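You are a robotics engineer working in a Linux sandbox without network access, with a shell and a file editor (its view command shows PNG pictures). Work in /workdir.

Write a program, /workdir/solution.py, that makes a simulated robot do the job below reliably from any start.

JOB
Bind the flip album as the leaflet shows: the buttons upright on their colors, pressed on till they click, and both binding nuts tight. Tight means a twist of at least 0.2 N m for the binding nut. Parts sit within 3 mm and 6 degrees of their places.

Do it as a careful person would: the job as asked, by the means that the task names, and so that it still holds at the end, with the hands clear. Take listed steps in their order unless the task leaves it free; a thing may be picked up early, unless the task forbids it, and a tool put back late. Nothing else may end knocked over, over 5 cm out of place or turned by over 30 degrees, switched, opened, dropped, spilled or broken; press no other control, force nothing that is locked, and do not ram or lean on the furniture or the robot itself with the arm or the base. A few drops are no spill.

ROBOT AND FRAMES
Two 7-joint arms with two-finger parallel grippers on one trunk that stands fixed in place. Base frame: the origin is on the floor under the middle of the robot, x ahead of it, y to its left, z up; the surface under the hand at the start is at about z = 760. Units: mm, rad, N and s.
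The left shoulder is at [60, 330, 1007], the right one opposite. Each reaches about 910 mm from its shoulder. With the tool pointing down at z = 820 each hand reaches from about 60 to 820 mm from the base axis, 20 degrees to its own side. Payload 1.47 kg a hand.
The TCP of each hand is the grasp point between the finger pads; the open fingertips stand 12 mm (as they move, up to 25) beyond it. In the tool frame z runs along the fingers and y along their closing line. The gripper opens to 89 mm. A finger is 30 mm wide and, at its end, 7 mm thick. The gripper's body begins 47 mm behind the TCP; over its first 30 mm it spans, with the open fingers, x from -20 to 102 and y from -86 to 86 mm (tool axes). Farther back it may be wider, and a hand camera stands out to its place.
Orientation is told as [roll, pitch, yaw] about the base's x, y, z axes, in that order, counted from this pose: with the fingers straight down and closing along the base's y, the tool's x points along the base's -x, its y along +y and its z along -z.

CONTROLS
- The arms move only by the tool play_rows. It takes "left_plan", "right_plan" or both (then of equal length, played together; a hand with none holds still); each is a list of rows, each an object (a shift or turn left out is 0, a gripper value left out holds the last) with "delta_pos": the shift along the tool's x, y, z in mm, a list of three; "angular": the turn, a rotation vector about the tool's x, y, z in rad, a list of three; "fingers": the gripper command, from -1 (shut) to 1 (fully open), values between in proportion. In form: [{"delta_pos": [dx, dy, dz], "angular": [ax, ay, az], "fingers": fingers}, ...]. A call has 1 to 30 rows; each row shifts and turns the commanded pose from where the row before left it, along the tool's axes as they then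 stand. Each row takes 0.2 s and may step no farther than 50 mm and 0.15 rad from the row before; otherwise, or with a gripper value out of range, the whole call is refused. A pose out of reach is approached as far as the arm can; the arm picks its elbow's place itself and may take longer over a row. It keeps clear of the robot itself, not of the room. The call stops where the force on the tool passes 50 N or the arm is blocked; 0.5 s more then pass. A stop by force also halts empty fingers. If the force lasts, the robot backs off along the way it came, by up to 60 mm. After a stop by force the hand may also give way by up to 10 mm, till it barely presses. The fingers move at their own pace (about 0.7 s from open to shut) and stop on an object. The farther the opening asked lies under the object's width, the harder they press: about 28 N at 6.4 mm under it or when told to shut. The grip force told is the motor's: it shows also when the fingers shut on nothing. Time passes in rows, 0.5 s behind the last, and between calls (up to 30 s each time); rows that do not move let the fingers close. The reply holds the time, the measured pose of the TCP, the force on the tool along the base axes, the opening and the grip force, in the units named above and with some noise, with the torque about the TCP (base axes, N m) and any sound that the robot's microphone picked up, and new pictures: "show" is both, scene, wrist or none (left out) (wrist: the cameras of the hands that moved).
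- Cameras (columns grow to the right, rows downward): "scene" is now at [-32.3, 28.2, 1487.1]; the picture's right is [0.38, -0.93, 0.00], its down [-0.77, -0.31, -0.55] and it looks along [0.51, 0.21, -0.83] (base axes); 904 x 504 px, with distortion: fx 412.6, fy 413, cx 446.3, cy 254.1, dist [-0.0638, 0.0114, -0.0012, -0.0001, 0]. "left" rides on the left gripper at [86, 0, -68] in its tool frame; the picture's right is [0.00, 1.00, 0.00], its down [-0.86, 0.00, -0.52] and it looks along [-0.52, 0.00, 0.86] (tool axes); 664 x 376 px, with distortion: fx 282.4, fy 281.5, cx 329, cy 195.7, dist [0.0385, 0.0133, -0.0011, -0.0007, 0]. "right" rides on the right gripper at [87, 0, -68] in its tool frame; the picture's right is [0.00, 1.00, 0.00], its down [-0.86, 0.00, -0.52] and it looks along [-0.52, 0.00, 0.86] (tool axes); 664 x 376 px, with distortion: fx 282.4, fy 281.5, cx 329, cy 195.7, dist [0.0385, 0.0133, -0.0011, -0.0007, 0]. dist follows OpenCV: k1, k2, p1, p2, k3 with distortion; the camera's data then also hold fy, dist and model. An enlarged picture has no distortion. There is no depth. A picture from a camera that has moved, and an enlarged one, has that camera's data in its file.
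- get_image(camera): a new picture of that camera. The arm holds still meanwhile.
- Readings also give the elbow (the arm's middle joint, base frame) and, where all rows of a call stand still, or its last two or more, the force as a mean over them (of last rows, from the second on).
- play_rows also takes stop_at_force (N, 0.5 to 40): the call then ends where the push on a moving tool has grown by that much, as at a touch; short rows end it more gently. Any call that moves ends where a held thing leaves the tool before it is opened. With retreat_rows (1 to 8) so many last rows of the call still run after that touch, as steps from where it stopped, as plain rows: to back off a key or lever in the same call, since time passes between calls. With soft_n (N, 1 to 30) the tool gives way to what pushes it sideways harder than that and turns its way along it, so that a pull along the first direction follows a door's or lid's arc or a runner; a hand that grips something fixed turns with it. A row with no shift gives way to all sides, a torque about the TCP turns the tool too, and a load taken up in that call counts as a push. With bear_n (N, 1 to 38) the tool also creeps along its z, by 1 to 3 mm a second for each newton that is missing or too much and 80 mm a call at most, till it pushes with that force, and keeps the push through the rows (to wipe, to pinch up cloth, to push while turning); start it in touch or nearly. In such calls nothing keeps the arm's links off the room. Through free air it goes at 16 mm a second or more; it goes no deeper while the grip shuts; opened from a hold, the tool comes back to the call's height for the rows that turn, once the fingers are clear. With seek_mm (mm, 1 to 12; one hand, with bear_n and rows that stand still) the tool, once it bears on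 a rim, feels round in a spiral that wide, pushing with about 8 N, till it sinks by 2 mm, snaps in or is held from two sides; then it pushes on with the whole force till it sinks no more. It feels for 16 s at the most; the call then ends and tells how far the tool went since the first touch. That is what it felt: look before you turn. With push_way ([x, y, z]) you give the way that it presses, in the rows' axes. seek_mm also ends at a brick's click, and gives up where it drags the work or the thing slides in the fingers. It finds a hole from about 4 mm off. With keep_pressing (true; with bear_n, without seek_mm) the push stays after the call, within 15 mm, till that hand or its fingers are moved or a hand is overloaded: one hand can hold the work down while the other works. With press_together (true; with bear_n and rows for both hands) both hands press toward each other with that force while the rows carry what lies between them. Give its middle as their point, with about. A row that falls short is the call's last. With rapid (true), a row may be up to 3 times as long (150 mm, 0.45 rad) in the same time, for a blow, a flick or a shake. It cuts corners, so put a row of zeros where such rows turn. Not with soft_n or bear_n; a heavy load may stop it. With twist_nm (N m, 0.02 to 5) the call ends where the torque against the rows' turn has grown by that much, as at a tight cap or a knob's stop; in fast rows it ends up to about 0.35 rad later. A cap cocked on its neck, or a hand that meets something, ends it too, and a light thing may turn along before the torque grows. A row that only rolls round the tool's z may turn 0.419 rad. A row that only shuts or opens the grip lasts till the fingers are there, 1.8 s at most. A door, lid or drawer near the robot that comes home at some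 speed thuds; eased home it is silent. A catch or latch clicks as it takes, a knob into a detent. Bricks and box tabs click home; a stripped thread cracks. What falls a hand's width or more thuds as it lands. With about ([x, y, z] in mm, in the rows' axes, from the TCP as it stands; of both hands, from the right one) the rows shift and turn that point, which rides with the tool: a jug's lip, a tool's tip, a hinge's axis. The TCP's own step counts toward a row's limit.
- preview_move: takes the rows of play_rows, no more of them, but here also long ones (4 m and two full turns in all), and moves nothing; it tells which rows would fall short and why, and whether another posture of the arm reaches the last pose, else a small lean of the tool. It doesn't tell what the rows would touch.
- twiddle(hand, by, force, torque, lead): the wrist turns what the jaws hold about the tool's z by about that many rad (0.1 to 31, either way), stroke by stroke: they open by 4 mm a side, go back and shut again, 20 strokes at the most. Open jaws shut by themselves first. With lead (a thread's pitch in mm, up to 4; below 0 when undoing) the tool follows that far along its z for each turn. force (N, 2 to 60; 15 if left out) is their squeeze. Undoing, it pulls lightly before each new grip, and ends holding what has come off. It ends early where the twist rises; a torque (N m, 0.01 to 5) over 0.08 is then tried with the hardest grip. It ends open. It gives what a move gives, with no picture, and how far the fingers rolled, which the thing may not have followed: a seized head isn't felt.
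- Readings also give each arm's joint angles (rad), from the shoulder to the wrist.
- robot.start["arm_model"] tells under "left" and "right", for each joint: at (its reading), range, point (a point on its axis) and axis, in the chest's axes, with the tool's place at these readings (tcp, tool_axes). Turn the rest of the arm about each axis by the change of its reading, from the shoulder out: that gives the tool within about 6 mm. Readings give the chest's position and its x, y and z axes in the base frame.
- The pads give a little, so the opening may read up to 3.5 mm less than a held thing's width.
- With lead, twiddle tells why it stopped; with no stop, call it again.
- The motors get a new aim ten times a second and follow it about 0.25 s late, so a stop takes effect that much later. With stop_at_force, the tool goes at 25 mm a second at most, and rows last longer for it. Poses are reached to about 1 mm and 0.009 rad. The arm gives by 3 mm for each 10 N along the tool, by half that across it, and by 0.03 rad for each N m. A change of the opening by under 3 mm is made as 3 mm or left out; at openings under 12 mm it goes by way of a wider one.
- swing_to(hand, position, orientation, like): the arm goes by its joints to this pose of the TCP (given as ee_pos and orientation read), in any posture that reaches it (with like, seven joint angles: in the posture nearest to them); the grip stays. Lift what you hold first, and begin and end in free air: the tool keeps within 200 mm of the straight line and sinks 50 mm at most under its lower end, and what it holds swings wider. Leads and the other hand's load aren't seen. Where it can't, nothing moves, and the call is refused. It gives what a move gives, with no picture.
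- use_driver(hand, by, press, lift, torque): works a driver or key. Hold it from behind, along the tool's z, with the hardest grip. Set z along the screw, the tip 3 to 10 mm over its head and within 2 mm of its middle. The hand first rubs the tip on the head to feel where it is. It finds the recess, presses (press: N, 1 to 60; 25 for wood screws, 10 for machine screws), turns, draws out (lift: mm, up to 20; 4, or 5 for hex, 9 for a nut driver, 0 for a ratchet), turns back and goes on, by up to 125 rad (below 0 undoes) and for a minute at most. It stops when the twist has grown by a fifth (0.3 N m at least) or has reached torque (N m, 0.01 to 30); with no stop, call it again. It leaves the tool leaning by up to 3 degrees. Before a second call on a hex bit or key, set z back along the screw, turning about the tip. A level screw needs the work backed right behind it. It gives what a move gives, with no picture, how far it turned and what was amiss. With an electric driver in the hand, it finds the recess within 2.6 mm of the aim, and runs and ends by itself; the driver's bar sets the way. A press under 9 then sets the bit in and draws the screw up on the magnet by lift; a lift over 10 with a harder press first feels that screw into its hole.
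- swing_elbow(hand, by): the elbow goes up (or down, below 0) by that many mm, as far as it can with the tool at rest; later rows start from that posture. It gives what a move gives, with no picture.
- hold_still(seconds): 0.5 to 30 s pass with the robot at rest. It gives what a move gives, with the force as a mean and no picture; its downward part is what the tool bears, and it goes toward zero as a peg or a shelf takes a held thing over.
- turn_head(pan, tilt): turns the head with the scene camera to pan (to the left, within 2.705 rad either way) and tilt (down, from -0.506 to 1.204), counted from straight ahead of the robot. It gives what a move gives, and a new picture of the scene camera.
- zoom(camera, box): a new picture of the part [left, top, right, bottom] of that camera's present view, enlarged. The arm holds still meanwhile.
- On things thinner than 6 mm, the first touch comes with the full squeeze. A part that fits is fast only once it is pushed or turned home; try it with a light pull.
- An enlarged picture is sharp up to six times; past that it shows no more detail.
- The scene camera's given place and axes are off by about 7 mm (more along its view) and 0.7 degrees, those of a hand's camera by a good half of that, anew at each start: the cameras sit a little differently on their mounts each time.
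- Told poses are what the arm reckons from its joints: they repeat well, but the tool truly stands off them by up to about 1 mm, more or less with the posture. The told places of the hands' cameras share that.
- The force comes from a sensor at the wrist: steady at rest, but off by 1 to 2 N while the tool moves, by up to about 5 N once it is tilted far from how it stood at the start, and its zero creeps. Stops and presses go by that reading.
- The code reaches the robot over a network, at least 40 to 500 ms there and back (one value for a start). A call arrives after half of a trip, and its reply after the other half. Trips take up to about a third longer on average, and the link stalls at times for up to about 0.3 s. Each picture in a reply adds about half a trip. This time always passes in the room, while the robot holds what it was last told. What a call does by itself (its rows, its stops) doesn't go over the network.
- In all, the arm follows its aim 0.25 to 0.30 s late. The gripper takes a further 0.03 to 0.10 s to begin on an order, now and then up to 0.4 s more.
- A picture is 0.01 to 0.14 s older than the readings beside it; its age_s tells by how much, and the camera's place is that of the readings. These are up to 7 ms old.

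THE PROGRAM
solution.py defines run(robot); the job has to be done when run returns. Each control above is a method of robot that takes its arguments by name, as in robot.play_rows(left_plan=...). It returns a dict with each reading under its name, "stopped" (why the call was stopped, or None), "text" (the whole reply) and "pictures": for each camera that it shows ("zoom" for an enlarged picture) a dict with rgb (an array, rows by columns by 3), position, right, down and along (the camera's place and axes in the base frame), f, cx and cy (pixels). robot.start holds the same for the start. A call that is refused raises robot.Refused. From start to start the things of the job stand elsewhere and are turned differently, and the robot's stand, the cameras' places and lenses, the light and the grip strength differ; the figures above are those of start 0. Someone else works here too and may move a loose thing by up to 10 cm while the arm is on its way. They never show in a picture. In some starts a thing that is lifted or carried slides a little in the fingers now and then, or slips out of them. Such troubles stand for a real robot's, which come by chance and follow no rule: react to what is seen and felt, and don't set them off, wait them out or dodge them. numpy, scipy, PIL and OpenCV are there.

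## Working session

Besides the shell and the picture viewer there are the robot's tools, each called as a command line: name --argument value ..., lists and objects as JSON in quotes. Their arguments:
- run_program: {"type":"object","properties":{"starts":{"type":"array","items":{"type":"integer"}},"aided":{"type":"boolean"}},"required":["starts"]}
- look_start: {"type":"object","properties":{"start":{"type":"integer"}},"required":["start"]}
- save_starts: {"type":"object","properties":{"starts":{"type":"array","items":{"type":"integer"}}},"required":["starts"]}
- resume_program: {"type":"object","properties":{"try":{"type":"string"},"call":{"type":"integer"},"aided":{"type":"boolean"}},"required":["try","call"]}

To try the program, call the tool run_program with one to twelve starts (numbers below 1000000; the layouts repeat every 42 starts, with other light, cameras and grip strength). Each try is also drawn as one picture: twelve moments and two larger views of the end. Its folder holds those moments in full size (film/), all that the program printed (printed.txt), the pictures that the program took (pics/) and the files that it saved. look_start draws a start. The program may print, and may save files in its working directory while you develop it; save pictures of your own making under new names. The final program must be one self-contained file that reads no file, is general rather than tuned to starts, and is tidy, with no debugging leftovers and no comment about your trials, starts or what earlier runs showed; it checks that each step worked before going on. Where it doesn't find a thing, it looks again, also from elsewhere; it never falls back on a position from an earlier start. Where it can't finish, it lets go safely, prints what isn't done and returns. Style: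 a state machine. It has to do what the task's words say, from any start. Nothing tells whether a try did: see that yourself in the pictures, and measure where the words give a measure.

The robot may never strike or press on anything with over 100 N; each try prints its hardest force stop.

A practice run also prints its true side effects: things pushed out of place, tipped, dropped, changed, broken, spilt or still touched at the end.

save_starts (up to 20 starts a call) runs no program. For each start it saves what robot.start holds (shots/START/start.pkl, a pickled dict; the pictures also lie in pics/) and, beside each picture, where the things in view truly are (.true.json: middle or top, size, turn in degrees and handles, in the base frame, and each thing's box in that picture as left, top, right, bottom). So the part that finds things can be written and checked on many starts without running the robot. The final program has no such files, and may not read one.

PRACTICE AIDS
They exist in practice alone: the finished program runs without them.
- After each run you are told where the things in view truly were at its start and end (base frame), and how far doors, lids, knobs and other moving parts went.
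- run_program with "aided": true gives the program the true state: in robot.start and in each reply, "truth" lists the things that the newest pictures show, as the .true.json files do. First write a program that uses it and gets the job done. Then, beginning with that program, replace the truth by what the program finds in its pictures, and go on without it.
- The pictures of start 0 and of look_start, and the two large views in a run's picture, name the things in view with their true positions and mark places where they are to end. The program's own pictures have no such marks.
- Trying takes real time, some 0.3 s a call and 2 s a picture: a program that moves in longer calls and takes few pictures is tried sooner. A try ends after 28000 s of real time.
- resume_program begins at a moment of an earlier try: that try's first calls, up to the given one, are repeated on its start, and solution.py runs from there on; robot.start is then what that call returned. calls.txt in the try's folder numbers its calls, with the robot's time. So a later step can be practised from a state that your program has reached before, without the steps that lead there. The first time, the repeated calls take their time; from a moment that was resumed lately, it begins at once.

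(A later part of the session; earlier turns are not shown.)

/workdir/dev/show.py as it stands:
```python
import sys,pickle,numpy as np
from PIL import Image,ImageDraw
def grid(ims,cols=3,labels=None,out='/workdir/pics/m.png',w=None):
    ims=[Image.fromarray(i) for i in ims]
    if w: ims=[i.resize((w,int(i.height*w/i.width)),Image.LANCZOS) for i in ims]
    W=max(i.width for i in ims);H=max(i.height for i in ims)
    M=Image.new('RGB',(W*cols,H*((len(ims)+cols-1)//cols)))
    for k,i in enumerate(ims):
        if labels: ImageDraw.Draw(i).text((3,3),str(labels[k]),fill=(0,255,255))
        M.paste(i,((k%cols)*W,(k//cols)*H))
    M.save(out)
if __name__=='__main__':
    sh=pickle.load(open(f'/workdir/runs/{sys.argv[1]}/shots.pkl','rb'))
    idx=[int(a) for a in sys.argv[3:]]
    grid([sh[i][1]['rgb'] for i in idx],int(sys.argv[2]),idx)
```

View /workdir/pics/m.png

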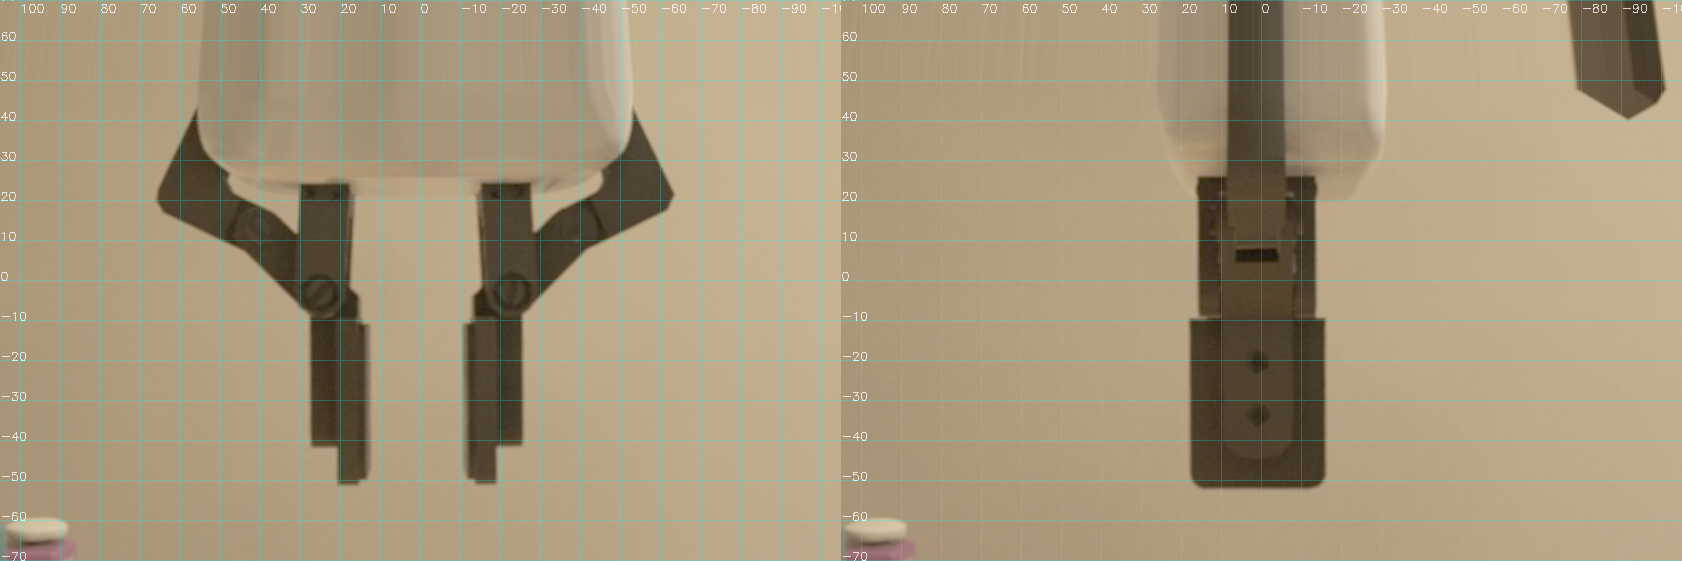

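```bash
cd /workdir && ls -la . src dev && cat src/10_geometry.py src/15_outline.py src/20_view.py
```

```text
.:
total 40
drwxr-xr-x  8 agent agent 4096 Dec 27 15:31 .
drwxr-xr-x 22 root  root  4096 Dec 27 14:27 ..
drwxr-xr-x  2 agent agent 4096 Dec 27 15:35 dev
drwxr-xr-x  2 agent agent 4096 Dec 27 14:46 pics
drwxr-xr-x 39 agent agent 4096 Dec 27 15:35 runs
drwxr-xr-x 22 agent agent 4096 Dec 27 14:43 shots
-rw-r--r--  1 agent agent 5106 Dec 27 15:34 solution.py
drwxr-xr-x  2 agent agent 4096 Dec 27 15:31 src
drwxr-xr-x  3 agent agent 4096 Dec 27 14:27 start0

dev:
total 132
drwxr-xr-x 2 agent agent 4096 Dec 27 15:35 .
drwxr-xr-x 8 agent agent 4096 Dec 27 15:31 ..
-rw-r--r-- 1 agent agent 2925 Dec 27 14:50 base.py
-rw-r--r-- 1 agent agent 1436 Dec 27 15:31 c1.py
-rw-r--r-- 1 agent agent 1127 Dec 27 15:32 c2.py
-rw-r--r-- 1 agent agent 3485 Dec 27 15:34 c3.py
-rw-r--r-- 1 agent agent  775 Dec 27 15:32 c4.py
-rw-r--r-- 1 agent agent  616 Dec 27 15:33 c5.py
-rw-r--r-- 1 agent agent  377 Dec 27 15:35 c6.py
-rw-r--r-- 1 agent agent 1461 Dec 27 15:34 calib_joint.pkl
-rw-r--r-- 1 agent agent 1461 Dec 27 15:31 calib_page.pkl
-rw-r--r-- 1 agent agent  176 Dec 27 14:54 e0.npy
-rw-r--r-- 1 agent agent  176 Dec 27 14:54 e_cam.npy
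-rw-r--r-- 1 agent agent  176 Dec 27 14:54 e_ee.npy
-rw-r--r-- 1 agent agent 4450 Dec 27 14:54 fit0.py
-rw-r--r-- 1 agent agent 1882 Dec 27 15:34 lib.py
-rw-r--r-- 1 agent agent  735 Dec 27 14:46 mont.py
-rw-r--r-- 1 agent agent  998 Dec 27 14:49 ortho.py
-rw-r--r-- 1 agent agent 1801 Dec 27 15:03 phys.py
-rw-r--r-- 1 agent agent 1612 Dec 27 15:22 phys0.py
-rw-r--r-- 1 agent agent 1213 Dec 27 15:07 phys2.py
-rw-r--r-- 1 agent agent  595 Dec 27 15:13 phys3.py
-rw-r--r-- 1 agent agent 2490 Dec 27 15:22 phys4.py
-rw-r--r-- 1 agent agent  587 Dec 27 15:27 phys5.py
-rw-r--r-- 1 agent agent  569 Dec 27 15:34 phys6.py
-rw-r--r-- 1 agent agent  743 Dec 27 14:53 show.py
-rw-r--r-- 1 agent agent  762 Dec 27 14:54 t1.py
-rw-r--r-- 1 agent agent 1829 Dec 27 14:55 t2.py
-rw-r--r-- 1 agent agent  288 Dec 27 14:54 t3.py
-rw-r--r-- 1 agent agent 1156 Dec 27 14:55 t4.py
-rw-r--r-- 1 agent agent 1353 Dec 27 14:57 t5.py
-rw-r--r-- 1 agent agent 1356 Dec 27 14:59 t6.py

src:
total 28
drwxr-xr-x 2 agent agent 4096 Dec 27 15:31 .
drwxr-xr-x 8 agent agent 4096 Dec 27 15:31 ..
-rw-r--r-- 1 agent agent 1159 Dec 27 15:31 10_geometry.py
-rw-r--r-- 1 agent agent 1525 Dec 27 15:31 15_outline.py
-rw-r--r-- 1 agent agent 8942 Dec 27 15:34 20_view.py
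# ---------------------------------------------------------------- poses (4 x 4, mm and rad)

def pose(place=(0, 0, 0), turn=(0, 0, 0)):
    """The pose with that origin, turned by that rotation vector."""
    T = np.eye(4)
    T[:3, :3] = cv2.Rodrigues(np.array(turn, float))[0]
    T[:3, 3] = place
    return T


def level(x, y, z, yaw=0.0):
    return pose((x, y, z), (0, 0, yaw))


def shifted(T, by):
    return pose(by) @ T


def moved(T, points):
    return np.asarray(points, float) @ T[:3, :3].T + T[:3, 3]


def turn_of(T):
    return Rotation.from_matrix(T[:3, :3]).as_rotvec()


def yaw_of(T):
    """The turn about the vertical that is left once the lean of a z-up pose is taken out."""
    return np.arctan2(T[1, 0] - T[0, 1], T[0, 0] + T[1, 1])


def lean_of(T):
    """The level rotation vector that tips the vertical onto the pose's z."""
    return turn_of(T @ pose(turn=(0, 0, -yaw_of(T))))


def tilt_of(T):
    return np.arccos(np.clip(T[2, 2], -1, 1))


def wrapped(angle):
    return (angle + np.pi) % (2 * np.pi) - np.pi


def apart(A, B):
    """The level distance between two poses."""
    return np.hypot(*(A[:2, 3] - B[:2, 3]))


# ---------------------------------------------------------------- outlines (points and tangents)

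def joined(*outlines):
    return tuple(np.vstack(group) for group in zip(*outlines))


def line(a, b, pitch=2.0):
    a, b = np.array(a, float), np.array(b, float)
    length = np.linalg.norm(b - a)
    n = max(2, round(length / pitch))
    return a + (np.arange(n)[:, None] + 0.5) / n * (b - a), np.tile((b - a) / length, (n, 1))


def arc(x, y, z, radius, middle=0.0, half=np.pi, pitch=1.0):
    n = max(6, round(2 * half * radius / pitch))
    a = middle + half * (2 * (np.arange(n) + 0.5) / n - 1)
    return (np.c_[x + radius * np.cos(a), y + radius * np.sin(a), np.full(n, z)],
            np.c_[-np.sin(a), np.cos(a), np.zeros(n)])


def box(x, y, z, half_x, half_y, corner=3.0, pitch=2.0):
    return joined(*(side for s in (-1, 1) for side in (
        line((x + s * half_x, y - half_y + corner, z), (x + s * half_x, y + half_y - corner, z), pitch),
        line((x - half_x + corner, y + s * half_y, z), (x + half_x - corner, y + s * half_y, z), pitch))))


def flanks(eye, x, y, top, bottom, radius):
    """The two lines that bound an upright cylinder as seen from eye."""
    away = np.hypot(eye[0] - x, eye[1] - y)
    toward, half = np.arctan2(eye[1] - y, eye[0] - x), np.arccos(min(1.0, radius / max(away, 1e-6)))
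    spots = [(x + radius * np.cos(toward + s * half), y + radius * np.sin(toward + s * half)) for s in (-1, 1)]
    return joined(*(line((*spot, top), (*spot, bottom), 1.0) for spot in spots))


# ---------------------------------------------------------------- pictures and edge fitting

def told_camera(picture):
    u, _, v = np.linalg.svd(np.array([picture['right'], picture['down'], picture['along']]).T)
    T = pose(picture['position'])
    T[:3, :3] = u @ v
    return T


class View:
    """A picture, free of distortion, and the pose of the camera that took it."""

    def __init__(self, picture, correction=np.eye(4)):
        self.told = told_camera(picture)
        self.camera = self.told @ correction
        self.f = picture['f']
        self.centre = np.array([picture['cx'], picture['cy']])
        self.rgb = np.ascontiguousarray(picture['rgb'])
        if picture.get('dist') is not None:
            lens = np.array([[self.f, 0, picture['cx']], [0, self.f, picture['cy']], [0, 0, 1]])
            actual = lens.copy()
            actual[1, 1] = picture.get('fy', self.f)
            self.rgb = cv2.undistort(self.rgb, actual, np.array(picture['dist'], float), None, lens)
        self.size = np.array(self.rgb.shape[1::-1])
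        self.tone = cv2.GaussianBlur(toned(self.rgb), (0, 0), 1.0)
        self.hidden = np.zeros(self.rgb.shape[:2], np.uint8)

    def project(self, points):
        d = (np.asarray(points, float) - self.camera[:3, 3]) @ self.camera[:3, :3]
        return d[..., :2] / np.maximum(d[..., 2:], 1.0) * self.f + self.centre

    def shows(self, uv, border=3):
        inside = np.all((uv >= border) & (uv < self.size - 1 - border), axis=-1)
        u, v = np.moveaxis(np.clip(uv, 0, self.size - 1).astype(int), -1, 0)
        return inside & (self.hidden[v, u] == 0)

    def mm_per_pixel(self, point):
        return (point - self.camera[:3, 3]) @ self.camera[:3, 2] / self.f

    def flattened(self, T, half, step):
        """The plane z = 0 of T as seen from above (rows along x, columns along y), and where it shows."""
        xs, ys = (np.arange(-round(h / step), round(h / step) + 1) * step for h in half)
        uv = self.project(moved(T, np.stack(np.broadcast_arrays(xs[:, None], ys[None], 0.0), -1)))
        shrink = step / self.mm_per_pixel(T[:3, 3])
        source = cv2.GaussianBlur(self.rgb, (0, 0), 0.35 * shrink) if shrink > 1.5 else self.rgb
        flat = cv2.remap(source, uv.astype(np.float32), None, cv2.INTER_LINEAR, borderMode=cv2.BORDER_REPLICATE)
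        return flat, self.shows(uv)

    def edges(self, points, tangents, reach):
        """For each model point: the image normal, the offset along it to the best edge, whether the
        point is in sight, and how clear that edge is (0 to 1)."""
        uv = self.project(points)
        along = self.project(points + 0.01 * tangents) - uv
        along /= np.linalg.norm(along, axis=1, keepdims=True) + 1e-12
        normal = along[:, ::-1] * (1, -1)
        steps = np.arange(-reach - 1.5, reach + 1.6, 0.5)
        line = uv[:, None] + steps[None, :, None] * normal[:, None]
        profile = np.mean([cv2.remap(self.tone, (line + k * along[:, None]).astype(np.float32), None,
                                     cv2.INTER_LINEAR, borderMode=cv2.BORDER_REPLICATE)
                           for k in (-3, -1.5, 0, 1.5, 3)], axis=0)
        slope = np.linalg.norm(profile[:, 2:] - profile[:, :-2], axis=2)
        steps, middle = steps[2:-2], slope[:, 1:-1]
        peak = (middle >= slope[:, :-2]) & (middle >= slope[:, 2:]) & (middle > FAINTEST_EDGE)
        merit = peak * np.sqrt(middle) * np.exp(-(steps / reach) ** 2)
        i, j = np.arange(len(uv)), merit.argmax(1)
        a, b, c = slope[i, j], slope[i, j + 1], slope[i, j + 2]
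        offset = steps[j] + np.clip(0.25 * (a - c) / np.minimum(a - 2 * b + c, -1e-6), -0.5, 0.5)
        shown = self.shows(uv)
        return normal, offset, shown, (shown & (merit[i, j] > 0)) * b * b / (b * b + FAIR_EDGE ** 2)


def toned(rgb):
    """Brightness on a scale on which edges in shadow count nearly as much as lit ones."""
    return 16 * np.sqrt(rgb.astype(np.float32) + 4)


def refine(views, outline, T, spread, reaches=(1.2, 0.8, 0.5, 0.4)):
    """Fits the pose T of an outline to the edges in the views.

    outline(view, eye) gives points and tangents in the thing's frame; spread tells how far T may be off
    (three shifts, three turns); reaches are the search widths in mm. Returns the pose and the share of
    the outline that lies on edges.
    """
    spread = np.array(spread, float)
    nudges = np.eye(6) * (0.05, 0.05, 0.05, 0.001, 0.001, 0.001)
    x = np.zeros(6)
    for reach in (*reaches, reaches[-1]):
        now = T @ pose(x[:3], x[3:])
        rows, gaps, clears, shown_count = [], [], [], 0
        for view in views:
            points, tangents = outline(view, moved(np.linalg.inv(now), view.camera[:3, 3]))
            pixels = max(2.0, reach / view.mm_per_pixel(now[:3, 3]))
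            normal, offset, shown, clear = view.edges(moved(now, points), tangents @ now[:3, :3].T, pixels)
            uv = view.project(moved(now, points))
            slopes = [((view.project(moved(T @ pose(*np.split(x + n, 2)), points)) - uv) * normal).sum(1) / n.max()
                      for n in nudges]
            rows.append(np.array(slopes).T)
            gaps.append(offset)
            clears.append(clear)
            shown_count += shown.sum()
        J, gap, clear = np.vstack(rows), np.concatenate(gaps), np.concatenate(clears)
        if clear.sum() < 8:
            return T, 0.0
        step, scale = np.zeros(6), max(0.5, pixels / 4)
        for _ in range(6):
            weight = clear / (scale ** 2 + (gap - J @ step) ** 2)
            step = np.linalg.solve(J.T @ (J * weight[:, None]) + np.diag(spread ** -2),
                                   J.T @ (gap * weight) - x / spread ** 2)
        x += step
    return T @ pose(x[:3], x[3:]), clear[np.abs(gap - J @ step) < 1.0].sum() / shown_count


def edge_field(flat, shown):
    """Edge directions (as the cosine and sine of the doubled angle), at about equal weight for all edges."""
    tone = cv2.GaussianBlur(toned(flat), (0, 0), 0.7)
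    dx, dy = (cv2.Sobel(tone, cv2.CV_32F, *order, scale=1 / 8) for order in ((0, 1), (1, 0)))
    weight = cv2.erode(shown.astype(np.uint8), np.ones((5, 5))) / ((dx * dx + dy * dy).sum(2) + CLEAR_EDGE ** 2)
    return [cv2.GaussianBlur((c.sum(2) * weight).astype(np.float32), (0, 0), 0.7)
            for c in (dx * dx - dy * dy, 2 * dx * dy)]


def match(field, step, outline, yaws, eye):
    """How well an outline, as it looks from eye, fits at each cell of an edge field, and at which yaw best."""
    best, best_yaw = np.full(field[0].shape, -1, np.float32), np.zeros(field[0].shape, np.float32)
    for yaw in yaws:
        spun = level(0, 0, 0, yaw)
        points, tangents = (a @ spun[:3, :3].T for a in outline(eye @ spun[:3, :3]))
        flat, ahead = ((eye + (p - eye) * eye[2] / (eye[2] - p[:, 2:]))[:, :2]
                       for p in (points, points + 0.01 * tangents))
        angle = 2 * np.arctan2(*(ahead - flat).T[::-1]) + np.pi
        cells = np.round(flat / step).astype(int)
        half = np.abs(cells).max(0)
        score = 0
        for channel, weights in zip(field, (np.cos(angle), np.sin(angle))):
            kernel = np.zeros(2 * half + 1, np.float32)
            np.add.at(kernel, tuple((cells + half).T), weights / len(points))
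            score = score + cv2.filter2D(channel, -1, kernel, borderType=cv2.BORDER_CONSTANT)
        best_yaw[score > best] = yaw
        best = np.maximum(best, score)
    return best, best_yaw


def peaks(score, step, gap, count):
    """The highest places of a map, at least gap mm apart, as (score, x, y, cell) counted from its middle."""
    score, found = score.copy(), []
    for _ in range(count):
        cell = np.unravel_index(score.argmax(), score.shape)
        found.append((float(score[cell]), *((np.array(cell) - np.array(score.shape) // 2) * step), cell))
        cv2.circle(score, (int(cell[1]), int(cell[0])), int(gap / step), -9.0, -1)
    return found


def locate(view, outline, guesses, within, yaws, spread, step=0.6, tries=3):
    """Searches round each guessed pose, in its plane, and fits the best finds. Returns pose and score."""
    finds = []
    for guess in guesses:
        eye = moved(np.linalg.inv(guess), view.camera[:3, 3])
        extent = np.max([np.abs(moved(level(0, 0, 0, yaw), outline(eye)[0])) for yaw in yaws], axis=(0, 1))
        field = edge_field(*view.flattened(guess, extent[:2] + extent[2] + within + 2, step))
        score, yaw = match(field, step, outline, yaws, eye)
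        near = tuple(slice(n // 2 - int(within / step), n // 2 + int(within / step) + 1) for n in score.shape)
        finds += [(value, guess @ level(x, y, 0, yaw[near][cell]))
                  for value, x, y, cell in peaks(score[near], step, 2.5, 2)]
    finds.sort(key=lambda find: -find[0])
    return max((refine([view], lambda _, eye: outline(eye), T, spread) for _, T in finds[:tries]),
               key=lambda fit: fit[1])
```

```bash
cd /workdir && cat dev/lib.py dev/c2.py dev/c3.py dev/base.py
```

```text
import sys,pickle,glob,time; sys.path.insert(0,'/workdir/dev')
import numpy as np, cv2
from scipy.spatial.transform import Rotation
from scipy import ndimage
from show import grid
np.set_printoptions(precision=2,suppress=True,linewidth=200)
FAINTEST_EDGE=0.8; FAIR_EDGE=3.0; CLEAR_EDGE=5.0
for f in sorted(glob.glob('/workdir/src/[0-9]*.py')): exec(compile(open(f).read(),f,'exec'))
def load(run,name='shots'): return pickle.load(open(f'/workdir/runs/{run}/{name}.pkl','rb'))
def draw(view,T,outline,im=None,col=(0,255,255),gam=0.7):
    im=(255*(view.rgb/255.)**gam).astype(np.uint8) if im is None else im
    P,_=outline(view,moved(np.linalg.inv(T),view.camera[:3,3]))
    for u,v in view.project(moved(T,P)):
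        if abs(u)<1e4 and abs(v)<1e4: cv2.circle(im,(int(u*16),int(v*16)),14,col,-1,cv2.LINE_AA,4)
    return im
def desc(T): return f'{T[:3,3]} yaw {np.degrees(yaw_of(T)):.1f} lean {np.degrees(lean_of(T)[:2])}'
_t=np.arcsin(0.5175)
MOUNT0=pose((86.55,0,-67.5)); MOUNT0[:3,:3]=np.array([[0,1,0],[-np.cos(_t),0,-np.sin(_t)],[-np.sin(_t),0,np.cos(_t)]]).T
def gridded(v,T,half,res,step=10,gam=0.7):
    im=(255*(v.flattened(T,half,res)[0]/255.)**gam).astype(np.uint8)[::-1,::-1].copy(); ov=im.copy(); H,W=im.shape[:2]
    for x in range(-int(half[0]//step)*step,int(half[0])+1,step):
        r=int(round(H//2-x/res)); cv2.line(ov,(0,r),(W,r),(0,255,255),1); cv2.putText(im,str(x),(0,r),0,0.4,(255,255,255))
    for y in range(-int(half[1]//step)*step,int(half[1])+1,step):
        r=int(round(W//2-y/res)); cv2.line(ov,(r,0),(r,H),(0,255,255),1); cv2.putText(im,str(y),(r,12),0,0.4,(255,255,255))
    return cv2.addWeighted(im,0.75,ov,0.25,0)
def C0():
    e=np.load('/workdir/dev/e0.npy'); M=MOUNT0.copy(); M[:3,3]=np.array([86.6,0,-67])+e[:3]+[0,0,1.25]; M[:3,:3]=cv2.Rodrigues(e[3:6])[0]@M[:3,:3]
    N=MOUNT0.copy(); N[:3,3]=[86.6,0,-67]
    return np.linalg.inv(N)@M
from lib import *
from scipy.optimize import least_squares
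t=np.arcsin(0.5175)
MOUNT=pose((86.55,0,-67.5)); MOUNT[:3,:3]=np.array([[0,1,0],[-np.cos(t),0,-np.sin(t)],[-np.sin(t),0,np.cos(t)]]).T
def tip(w): return 12+np.sqrt(55**2-(w/2-9)**2)-42.04
def fingers(w,g):
    z=tip(w); o=[]
    for s in(-1,1):
        y=s*w/2
        o+=[line((g[0],y+s*2.5,z+g[1]),(g[0],y+s*6,z+g[1]),0.5), line((16,y+s*g[2],z-3),(16,y+s*g[2],z-13),0.7),
            line((-11,y,z+g[3]),(11,y,z+g[3]),1.0), line((g[4],y,z-6),(g[4],y,z-32),1.0),
            line((g[5],y+s*g[6],z-g[7]-2),(g[5],y+s*g[6],z-g[7]-11),0.7), line((g[5],y+s*8,z-g[7]),(g[5],y+s*10.5,z-g[7]),0.4)]
    return joined(*o)
if __name__=='__main__':
    cal=pickle.load(open('calib_page.pkl','rb')); ims=[]
    g=[14,0,6.94,-1.1,-14.6,10,13,11]
    for s,h in((4,'right'),(1,'right'),(1,'left')):
        sh=load(f'008_start{s}'); i0=0 if h=='left' else 11
        for k in(8,9,10):
            v=View(sh[i0+k][1],cal[s,h]); w=sh[i0+k][2][h+'_gripper_width']; tool=v.told@np.linalg.inv(MOUNT)
            if k>8: ims.append(draw(v,tool,lambda v,e:fingers(w,g)))
    grid(ims,2)
from c2 import *
LAB=joined(line((-21+1.5,-48,6),(-21+1.5,-8,6)),line((3-1.5,-48,6),(3-1.5,-8,6)),line((-19,-50+1.5,6),(1,-50+1.5,6)),line((-19,-6-1.5,6),(1,-6-1.5,6)))
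PAGE=joined(box(0,0,0,29,60),box(-9,-28,0,16,26),arc(20,40,0,3.42),arc(20,-40,0,3.42),LAB)
def BACK(eye): return joined(box(0,0,0,29,60),box(-9,-28,0,16,26),LAB,*[o for y in(-40,40) for o in (arc(20,y,53.1,2,pitch=.6),flanks(eye,20,y,30,10,3))])
D=[]; g=np.array([14,0,6.94,-1.1,-14.6,14,11.4,10.,0,0])
def fp(v,g):
    P,T=fingers(v.w,g); P=P.copy(); P[:,2]+=g[8]*((v.w-20)/69)**2; P[:,1]+=np.sign(P[:,1])*g[9]; return P,T
def fcal(fv,g):
    tool=fv[0].told@np.linalg.inv(MOUNT)
    for v in fv: v.camera=v.told
    T,q=refine(fv,lambda v,e:fp(v,g),tool,(4,4,4,.005,.005,.005),(8,7,6,4,2.5,1.5,.8,.5))
    return np.linalg.inv(fv[0].told)@tool@np.linalg.inv(T)@fv[0].told,q
for s in (1,2,4,6):
    sh=load(f'008_start{s}'); off=load(f'008_start{s}','off')
    for h,i0,G in(('left',0,[475,180,780.8]),('right',11,[423,15,776.8])):
        G=np.array(G)+off; out=(lambda e:PAGE) if h=='right' else BACK; Ts=[];qs=[]
        fv=[View(sh[i0+k][1]) for k in(8,9,10)]
        for k,v in zip((8,9,10),fv): v.w=sh[i0+k][2][h+'_gripper_width']
        C,q=fcal(fv,g)
        vs=[View(sh[i0+k][1],C) for k in(1,3,5,7)]
        for v in vs:
            T,q2=locate(v,out,[level(*G+[0,0,dz]) for dz in(-2,0,2)],8,np.radians([-1,0,1]),(2,2,2,.01,.01,.02)); Ts.append(T); qs.append(q2)
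        print(s,h,round(q,2),np.array(qs),*[T[:3,3]-G for T in Ts])
        D.append(dict(G=G,vs=vs,Ts=[np.linalg.inv(v.camera)@T for v,T in zip(vs,Ts)],fv=fv,x=np.r_[C[:3,3],turn_of(C),G[:2],0],n=(s,h)))
for reach in(8,4,3,2):
    for d in D:
        d['obs']=[]
        for v in d['fv']:
            v.camera=v.told@pose(d['x'][:3],d['x'][3:6]); tool=v.told@np.linalg.inv(MOUNT); P,T=fp(v,g)
            n,o,sh,f=v.edges(moved(tool,P),T@tool[:3,:3].T,reach); d['obs'].append((v.project(moved(tool,P))+o[:,None]*n,n,f))
    def r(X,parts=False):
        g=X[:10]; o=[];of=[]
        for i,d in enumerate(D):
            x=X[10+9*i:19+9*i]; C=pose(x[:3],x[3:6]); W=level(x[6],x[7],d['G'][2],x[8])
            for v,T in zip(d['vs'],d['Ts']):
                E=np.linalg.inv(W)@v.told@C@T; o+=[E[:3,3]*(8,8,3),turn_of(E)*(300,300,500)]
            for v,(q,n,f) in zip(d['fv'],d['obs']):
                v.camera=v.told@C; of.append(((v.project(moved(v.told@np.linalg.inv(MOUNT),fp(v,g)[0]))-q)*n).sum(1)*f)
        if parts: return np.concatenate(o),np.concatenate(of)
        return np.concatenate(o+of+[[(g[0]-14)*3]])
    X=np.concatenate([g]+[d['x'] for d in D])
    for it in range(3):
        r0=r(X); J=np.array([(r(X+e*1e-5)-r0)/1e-5 for e in np.eye(len(X))]).T; dx=0*X; nb=len(r(X,True)[0])
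        for k in range(10):
            w=1/(1+((r0+J@dx)/0.5)**2); w[:nb]=1/(1+((r0+J@dx)[:nb]/3)**2); dx=-np.linalg.solve(J.T@(J*w[:,None])+1e-6*np.eye(len(X)),J.T@(r0*w))
        X=X+dx
    g=X[:10]
    for i,d in enumerate(D): d['x']=X[10+9*i:19+9*i]
    a,b=r(X,True); print(g,np.median(abs(a)),np.median(abs(b)))
for d in D:
    C,q=fcal(d['fv'],g); Cj=pose(d['x'][:3],d['x'][3:6])
    print(d['n'],'joint',d['x'][:3],d['x'][3:6]*1000,'fingers',round(q,2),C[:3,3],turn_of(C)*1000)
    print('    f ',*[(v.told@C@T)[:3,3]-d['G'] for v,T in zip(d['vs'],d['Ts'])])
    print('    j ',*[(v.told@Cj@T)[:3,3]-d['G'] for v,T in zip(d['vs'],d['Ts'])])
pickle.dump({d['n']:pose(d['x'][:3],d['x'][3:6]) for d in D},open('calib_joint.pkl','wb'))
import numpy as np, cv2, pickle, time
from scipy.spatial.transform import Rotation as Rot
DOWN=np.diag([-1.,1.,-1.])
def ori(yaw=0.,pitch=0.,roll=0.):
    return Rot.from_euler('xyz',[roll,pitch,yaw]).as_matrix()@DOWN
class B:
    def __init__(s,robot):
        s.r=robot; s.last=robot.start; s.shots=[]
    def pose(s,h):
        return np.array(s.last[h+'_ee_pos']), Rot.from_euler('xyz',s.last[h+'_orientation']).as_matrix()@DOWN
    def rows(s,h,p,R,step=40,turn=0.14,fingers=None):
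        p0,R0=s.pose(h); p=np.array(p,float)
        R=R0 if R is None else R
        rv=Rot.from_matrix(R0.T@R).as_rotvec()
        n=max(1,int(np.ceil(max(np.linalg.norm(p-p0)/step,np.linalg.norm(rv)/turn))))
        out=[]
        for i in range(n):
            Ri=R0@Rot.from_rotvec(rv*i/n).as_matrix()
            row={'delta_pos':(Ri.T@(p-p0)/n).tolist(),'angular':(rv/n).tolist()}
            if fingers is not None: row['fingers']=fingers
            out.append(row)
        return out
    def play(s,h,rows,**k):
        s.last=s.r.play_rows(**{h+'_plan':rows},**k); return s.last
    def move(s,h,p,R=None,step=40,fingers=None,**k):
        rows=s.rows(h,p,R,step,fingers=fingers)
        while rows:
            s.play(h,rows[:30],**k); rows=rows[30:]
        s.say(h,'move',np.round(p,1))
    def say(s,h,*a):
        l=s.last
        print(l['t'],h,*a,'->',l[h+'_ee_pos'],l[h+'_orientation'],'F',l[h+'_ft_force'],'T',l[h+'_torque'],'w',l[h+'_gripper_width'],l[h+'_grasp_force'],l['stopped'])
    def grip(s,h,mm):
        s.play(h,[{'fingers':float(np.clip(mm/89*2-1,-1,1))}]); s.say(h,'grip',mm)
    def img(s,cam):
        r=s.r.get_image(camera=cam); p=r['pictures'][cam]; s.shots.append((cam,p,dict((k,v) for k,v in s.last.items() if k not in('pictures',)))); return p
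    def zoom(s,cam,box):
        r=s.r.zoom(camera=cam,box=[int(b) for b in box]); p=r['pictures']['zoom']; s.shots.append((cam,p,dict((k,v) for k,v in s.last.items() if k not in('pictures',)))); return p
    def save(s):
        pickle.dump(s.shots,open('shots.pkl','wb'))
def proj(pic,P):
    d=np.asarray(P,float)-pic['position']
    z=d@pic['along']; x=d@pic['right']/z; y=d@pic['down']/z
    if 'dist' in pic:
        k1,k2,p1,p2,k3=pic['dist']; r2=x*x+y*y; g=1+k1*r2+k2*r2*r2+k3*r2**3
        x,y=x*g+2*p1*x*y+p2*(r2+2*x*x), y*g+p1*(r2+2*y*y)+2*p2*x*y
    return np.stack([pic['f']*x+pic['cx'],pic.get('fy',pic['f'])*y+pic['cy']],-1)
def zoom_at(b,cam,pic,P,mm):
    u,v=proj(pic,P); z=(np.array(P)-pic['position'])@pic['along']; w=pic['f']*mm/z/2; H,W=pic['rgb'].shape[:2]; h=w*H/W
    return b.zoom(cam,[max(0,u-w),max(0,v-h),min(W,u+w),min(H,v+h)])
def look(b,h,P,yaw,alpha=22,D=160,mm=160,pitch=0.):
    R=ori(yaw)@Rot.from_rotvec([0,pitch,0]).as_matrix(); a=np.radians(alpha)
    d=R@np.array([-np.sin(a),0,np.cos(a)])
    cam=np.array(P,float)-D*d
    b.move(h,cam-R@np.array([86,0,-68.]),R)
    p=b.img(h)
    return p,zoom_at(b,h,p,P,mm)
```

View /workdir/start0/pics/000_scene.png

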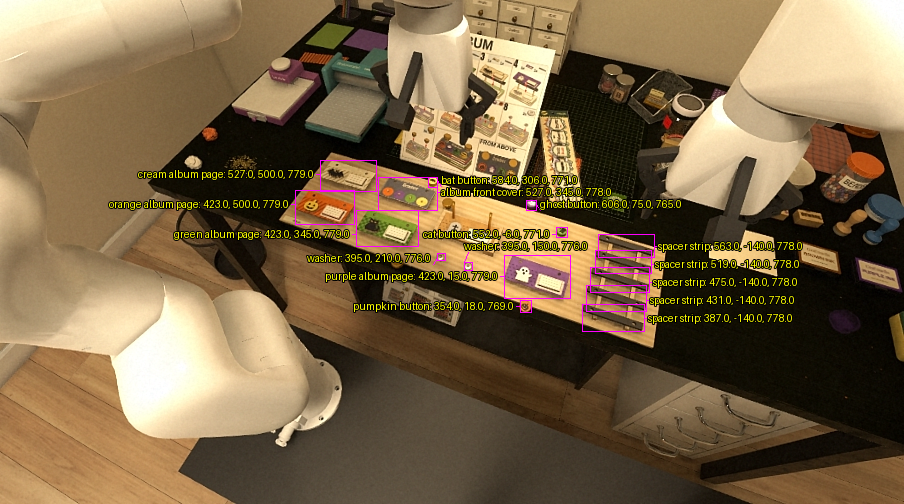

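```bash
cd /workdir && cat dev/ortho.py dev/show.py dev/phys0.py dev/phys4.py; ls runs; ls shots/0 shots/0/pics; cat shots/0/pics/*scene.true.json | head -c 2500
```

```text
import sys; sys.path.insert(0,'/workdir/dev')
from base import *
def ortho(pic,x0,x1,y0,y1,z,res):
    xs=np.arange(x1,x0,-res); ys=np.arange(y1,y0,-res)
    P=np.stack(np.broadcast_arrays(xs[:,None],ys[None,:],z),-1)
    uv=proj(pic,P).astype(np.float32)
    H,W=pic['rgb'].shape[:2]
    ok=(uv[...,0]>=0)&(uv[...,0]<W-1)&(uv[...,1]>=0)&(uv[...,1]<H-1)
    return cv2.remap(pic['rgb'],uv[...,0],uv[...,1],cv2.INTER_CUBIC),ok
if __name__=='__main__':
    from PIL import Image
    out=[]
    for s in sys.argv[1:]:
        sh=pickle.load(open(f'/workdir/runs/{s}/shots.pkl','rb')); tr=pickle.load(open(f'/workdir/runs/{s}/truth.pkl','rb'))
        c=[t for t in tr if t['name']=='purple album page'][0]['centre']; ox,oy=c[0]-423,c[1]-15
        M=None
        for k in (1,3,2):
            im,ok=ortho(sh[k][1],330+ox,640+ox,-260+oy,610+oy,772.,0.5)
            if M is None: M=im
            else: M[ok]=im[ok]
        out.append(M)
    Image.fromarray(np.vstack(out)).save('/workdir/pics/m.png')
import sys,pickle,numpy as np
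from PIL import Image,ImageDraw
def grid(ims,cols=3,labels=None,out='/workdir/pics/m.png',w=None):
    ims=[Image.fromarray(i) for i in ims]
    if w: ims=[i.resize((w,int(i.height*w/i.width)),Image.LANCZOS) for i in ims]
    W=max(i.width for i in ims);H=max(i.height for i in ims)
    M=Image.new('RGB',(W*cols,H*((len(ims)+cols-1)//cols)))
    for k,i in enumerate(ims):
        if labels: ImageDraw.Draw(i).text((3,3),str(labels[k]),fill=(0,255,255))
        M.paste(i,((k%cols)*W,(k//cols)*H))
    M.save(out)
if __name__=='__main__':
    sh=pickle.load(open(f'/workdir/runs/{sys.argv[1]}/shots.pkl','rb'))
    idx=[int(a) for a in sys.argv[3:]]
    grid([sh[i][1]['rgb'] for i in idx],int(sys.argv[2]),idx)
def tip(w): return 12+np.sqrt(55**2-(w/2-9)**2)-42.04
class C(B):
    def __init__(s,robot):
        B.__init__(s,robot); s.aim={h:B.pose(s,h) for h in('left','right')}
    def pose(s,h): return s.aim[h]
    def move(s,h,p,R=None,step=40,fingers=None,**k):
        R=s.aim[h][1] if R is None else R
        rows=s.rows(h,p,R,step,fingers=fingers)
        while rows:
            s.play(h,rows[:30],**k); rows=rows[30:]
        s.aim[h]=(np.array(p,float),R)
        if s.last['stopped'] or 'bear_n' in k: s.aim[h]=(B.pose(s,h)[0],R)
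        s.say(h,'move',np.round(p,1))
        if 0: print('   TEXT',[l for l in s.last['text'].split('\n') if not l.startswith(('left_','right_','chest','head','t:'))], [a for a in s.last if not a.startswith(('left','right','chest','head'))])
    def z(s,h,z,**k):
        p=s.aim[h][0].copy(); p[2]=z; s.move(h,p,**k)
    def pick(s,h,xy,ztip,w,op,yaw=np.pi/2,R=None):
        R=ori(yaw) if R is None else R
        P=np.array([xy[0],xy[1],ztip])-R[:,2]*tip(w)
        s.z(h,885); s.move(h,[P[0],P[1],885],R,fingers=op/44.5-1)
        s.move(h,P-R[:,2]*25); s.move(h,P,step=10); s.grip(h,w-7); s.move(h,P-R[:,2]*15,step=10); s.z(h,885)
    def put(s,h,xy,ztip,w,op,yaw=np.pi/2,F=8,above=845):
        s.move(h,[xy[0],xy[1],885],ori(yaw)); s.z(h,above+tip(w)); s.zoom(h,[130,130,530,356])
        s.z(h,ztip+tip(w)-3,step=4,stop_at_force=F); s.zoom(h,[130,130,530,356])
        s.grip(h,op); s.z(h,885)

def turn(b,h,yaw):
    R=b.aim[h][1]; y0=np.arctan2(-R[1,0],-R[0,0])%(2*np.pi)
    if y0>5.9: y0-=2*np.pi
    for y in np.linspace(y0,yaw,3)[1:]: b.move(h,b.aim[h][0],ori(y))
def run(robot):
    b=C(robot); B.say=lambda *a:None
    things=[dict(t) for t in robot.start['truth']]
    pickle.dump(things,open('truth.pkl','wb'))
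    b.move('right',[330,-540,1060],ori(0)); b.move('left',[330,540,1060],ori(0))
    def see(h,name,near):
        r=robot.play_rows(**{h+'_plan':[{}]},show='wrist'); b.last=r
        c=[t for t in r['truth'] if t['name']==name]
        if not c: return None
        return min(c,key=lambda t:np.linalg.norm(np.array(t['centre'])-near))
    cur=None
    things.sort(key=lambda t:-t['centre'][1])
    for t in things:
        n=t['name']; c=np.array(t['centre'])
        if t['tilt']>3: continue
        h='left' if c[1]>0 else 'right'; sg=1 if h=='left' else -1
        if cur and cur!=h: b.z(cur,950); b.move(cur,[330,-540*sg,1060],ori(0))
        if cur!=h: b.move(h,[c[0],c[1],950],ori(sg*1.57))
        cur=h
        w,op,zt={'spac':(14,26,776),'wash':(16.8,28,774.5)}.get(n[:4],(22,32,c[2]-2) if 'button' in n else (58,68,773))
        if 'button' in n and (c[2]<768): zt=767
        R=ori(sg*np.pi/2)
        b.move(h,[c[0],c[1],885],R,fingers=op/44.5-1)
        u=see(h,n,c)
        if u is None or np.linalg.norm(np.array(u['centre'])-c)>1.5:
            print('MOVED',n,c,u and (u['centre'],u['yaw'],u['tilt']),b.last['t']); b.img(h); continue
        P=np.array([c[0],c[1],zt+tip(w)]); b.move(h,P+[0,0,20]); b.move(h,P,step=10,stop_at_force=6)
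        if b.last['stopped']:
            u=see(h,n,c); print('blocked',n,c,u and u['centre']); b.z(h,885); continue
        b.grip(h,w-7); w0=b.last[h+'_gripper_width']; p0=B.pose(b,h)[0]
        log=[]; bad=False
        for k,q in enumerate([P+[0,0,15],[P[0],P[1],885],[P[0]-60,P[1]+100*sg,885],[P[0],P[1],885],P+[0,0,12]]):
            b.move(h,q); 
            if b.last['stopped']: print('   STOP',b.last['stopped'][:150])
            if k in(1,3) or b.last['stopped']:
                u=see(h,n,c+B.pose(b,h)[0]-p0)
                d=None if u is None else np.round(np.array(u['centre'])-c-(B.pose(b,h)[0]-p0),1)
                log.append((k,d,u and u['yaw']-t['yaw'],u and u['tilt'],b.last[h+'_gripper_width']))
                if d is None or np.abs(d).max()>1.6 or abs(u['yaw']-t['yaw'])>2 or u['tilt']>2: bad=True
                if b.last[h+'_gripper_width']<w-3: break
        if bad: print('SLIP',n,b.last['t'],log,b.last.get('heard')); b.img(h)
        if b.last[h+'_gripper_width']>w-3: b.move(h,P,step=3,stop_at_force=4)
        b.grip(h,op); b.z(h,885)
    b.save()
002_start1
003_start0
004_start0
005_start0
005_start1
005_start2
005_start3
005_start4
005_start5
005_start6
005_start7
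005_start8
005_start9
006_start0
007_start0
008_start1
008_start2
008_start4
008_start6
009_start0
010_start0
011_start0
012_start1
012_start10
012_start11
012_start12
012_start2
012_start3
012_start4
012_start5
012_start6
012_start7
012_start8
012_start9
013_start2
013_start5
014_start0
shots/0:
pics
start.pkl

shots/0/pics:
000_left.json
000_left.png
000_left.true.json
000_right.json
000_right.png
000_right.true.json
000_scene.json
000_scene.png
000_scene.true.json
{"time_s": 0.0, "things": [{"name": "spacer strip", "centre": [387.0, -140.0, 778.0], "size": [112.0, 14.0, 6.0], "yaw": -90.0, "tilt": 0, "foot_top_z": [775.0, 781.0], "box": [582, 304, 644, 331]}, {"name": "green album page", "centre": [423.0, 345.0, 779.0], "size": [120.0, 58.0, 8.0], "yaw": -90.0, "tilt": 0, "foot_top_z": [775.0, 783.0], "box": [356, 210, 418, 246]}, {"name": "spacer strip", "centre": [431.0, -140.0, 778.0], "size": [112.0, 14.0, 6.0], "yaw": -90.0, "tilt": 0, "foot_top_z": [775.0, 781.0], "box": [586, 285, 646, 311]}, {"name": "cream album page", "centre": [527.0, 500.0, 779.0], "size": [120.0, 58.0, 8.0], "yaw": -90.0, "tilt": 0, "foot_top_z": [775.0, 783.0], "box": [320, 160, 376, 191]}, {"name": "spacer strip", "centre": [475.0, -140.0, 778.0], "size": [112.0, 14.0, 6.0], "yaw": -90.0, "tilt": 0, "foot_top_z": [775.0, 781.0], "box": [590, 267, 649, 292]}, {"name": "purple album page", "centre": [423.0, 15.0, 779.0], "size": [120.0, 58.0, 8.0], "yaw": -90.0, "tilt": 0, "foot_top_z": [775.0, 783.0], "box": [504, 255, 570, 298]}, {"name": "spacer strip", "centre": [519.0, -140.0, 778.0], "size": [112.0, 14.0, 6.0], "yaw": -90.0, "tilt": 0, "foot_top_z": [775.0, 781.0], "box": [595, 250, 651, 273]}, {"name": "orange album page", "centre": [423.0, 500.0, 779.0], "size": [120.0, 58.0, 8.0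], "yaw": -90.0, "tilt": 0, "foot_top_z": [775.0, 783.0], "box": [295, 190, 354, 224]}, {"name": "spacer strip", "centre": [563.0, -140.0, 778.0], "size": [112.0, 14.0, 6.0], "yaw": -90.0, "tilt": 0, "foot_top_z": [775.0, 781.0], "box": [598, 234, 654, 257]}, {"name": "album front cover", "centre": [527.0, 345.0, 778.0], "size": [120.0, 58.0, 7.0], "yaw": -90.0, "tilt": 0, "foot_top_z": [775.0, 782.0], "box": [378, 177, 437, 210]}, {"name": "washer", "centre": [395.0, 210.0, 776.0], "size": [17.0, 17.0, 4.0], "yaw": -90.0, "tilt": 0, "foot_top_z": [774.0, 778.0], "box": [437, 253, 445, 260]}, {"name": "washer", "centre": [395.0, 150.0, 776.0], "size": [17.0, 17.0, 4.0], "yaw": -90.0, "tilt": 0, "foot_top_z": [774.0, 778.0], "box": [464, 262, 472, 270]}, {"name": "pumpkin button", "centre": [354.0, 18.0, 769.0], "size": [22.0, 22.0, 10.0], "yaw": -111.0, "tilt": 26, "foot_top_z": [758.0, 780.0], "box": [520, 300, 531, 312]}, {"name": "ghost button", "centre": [606.0, 75.0, 765.0], "size": [22.0, 22.0, 10.0], "yaw": 5.0, "tilt": 0, "foot_top_z": [760.0, 770.0], "box": [526, 200, 536, 210]}, {"name": "cat button", "centre": [552.0, -6.0, 771.0], "size": [22
```

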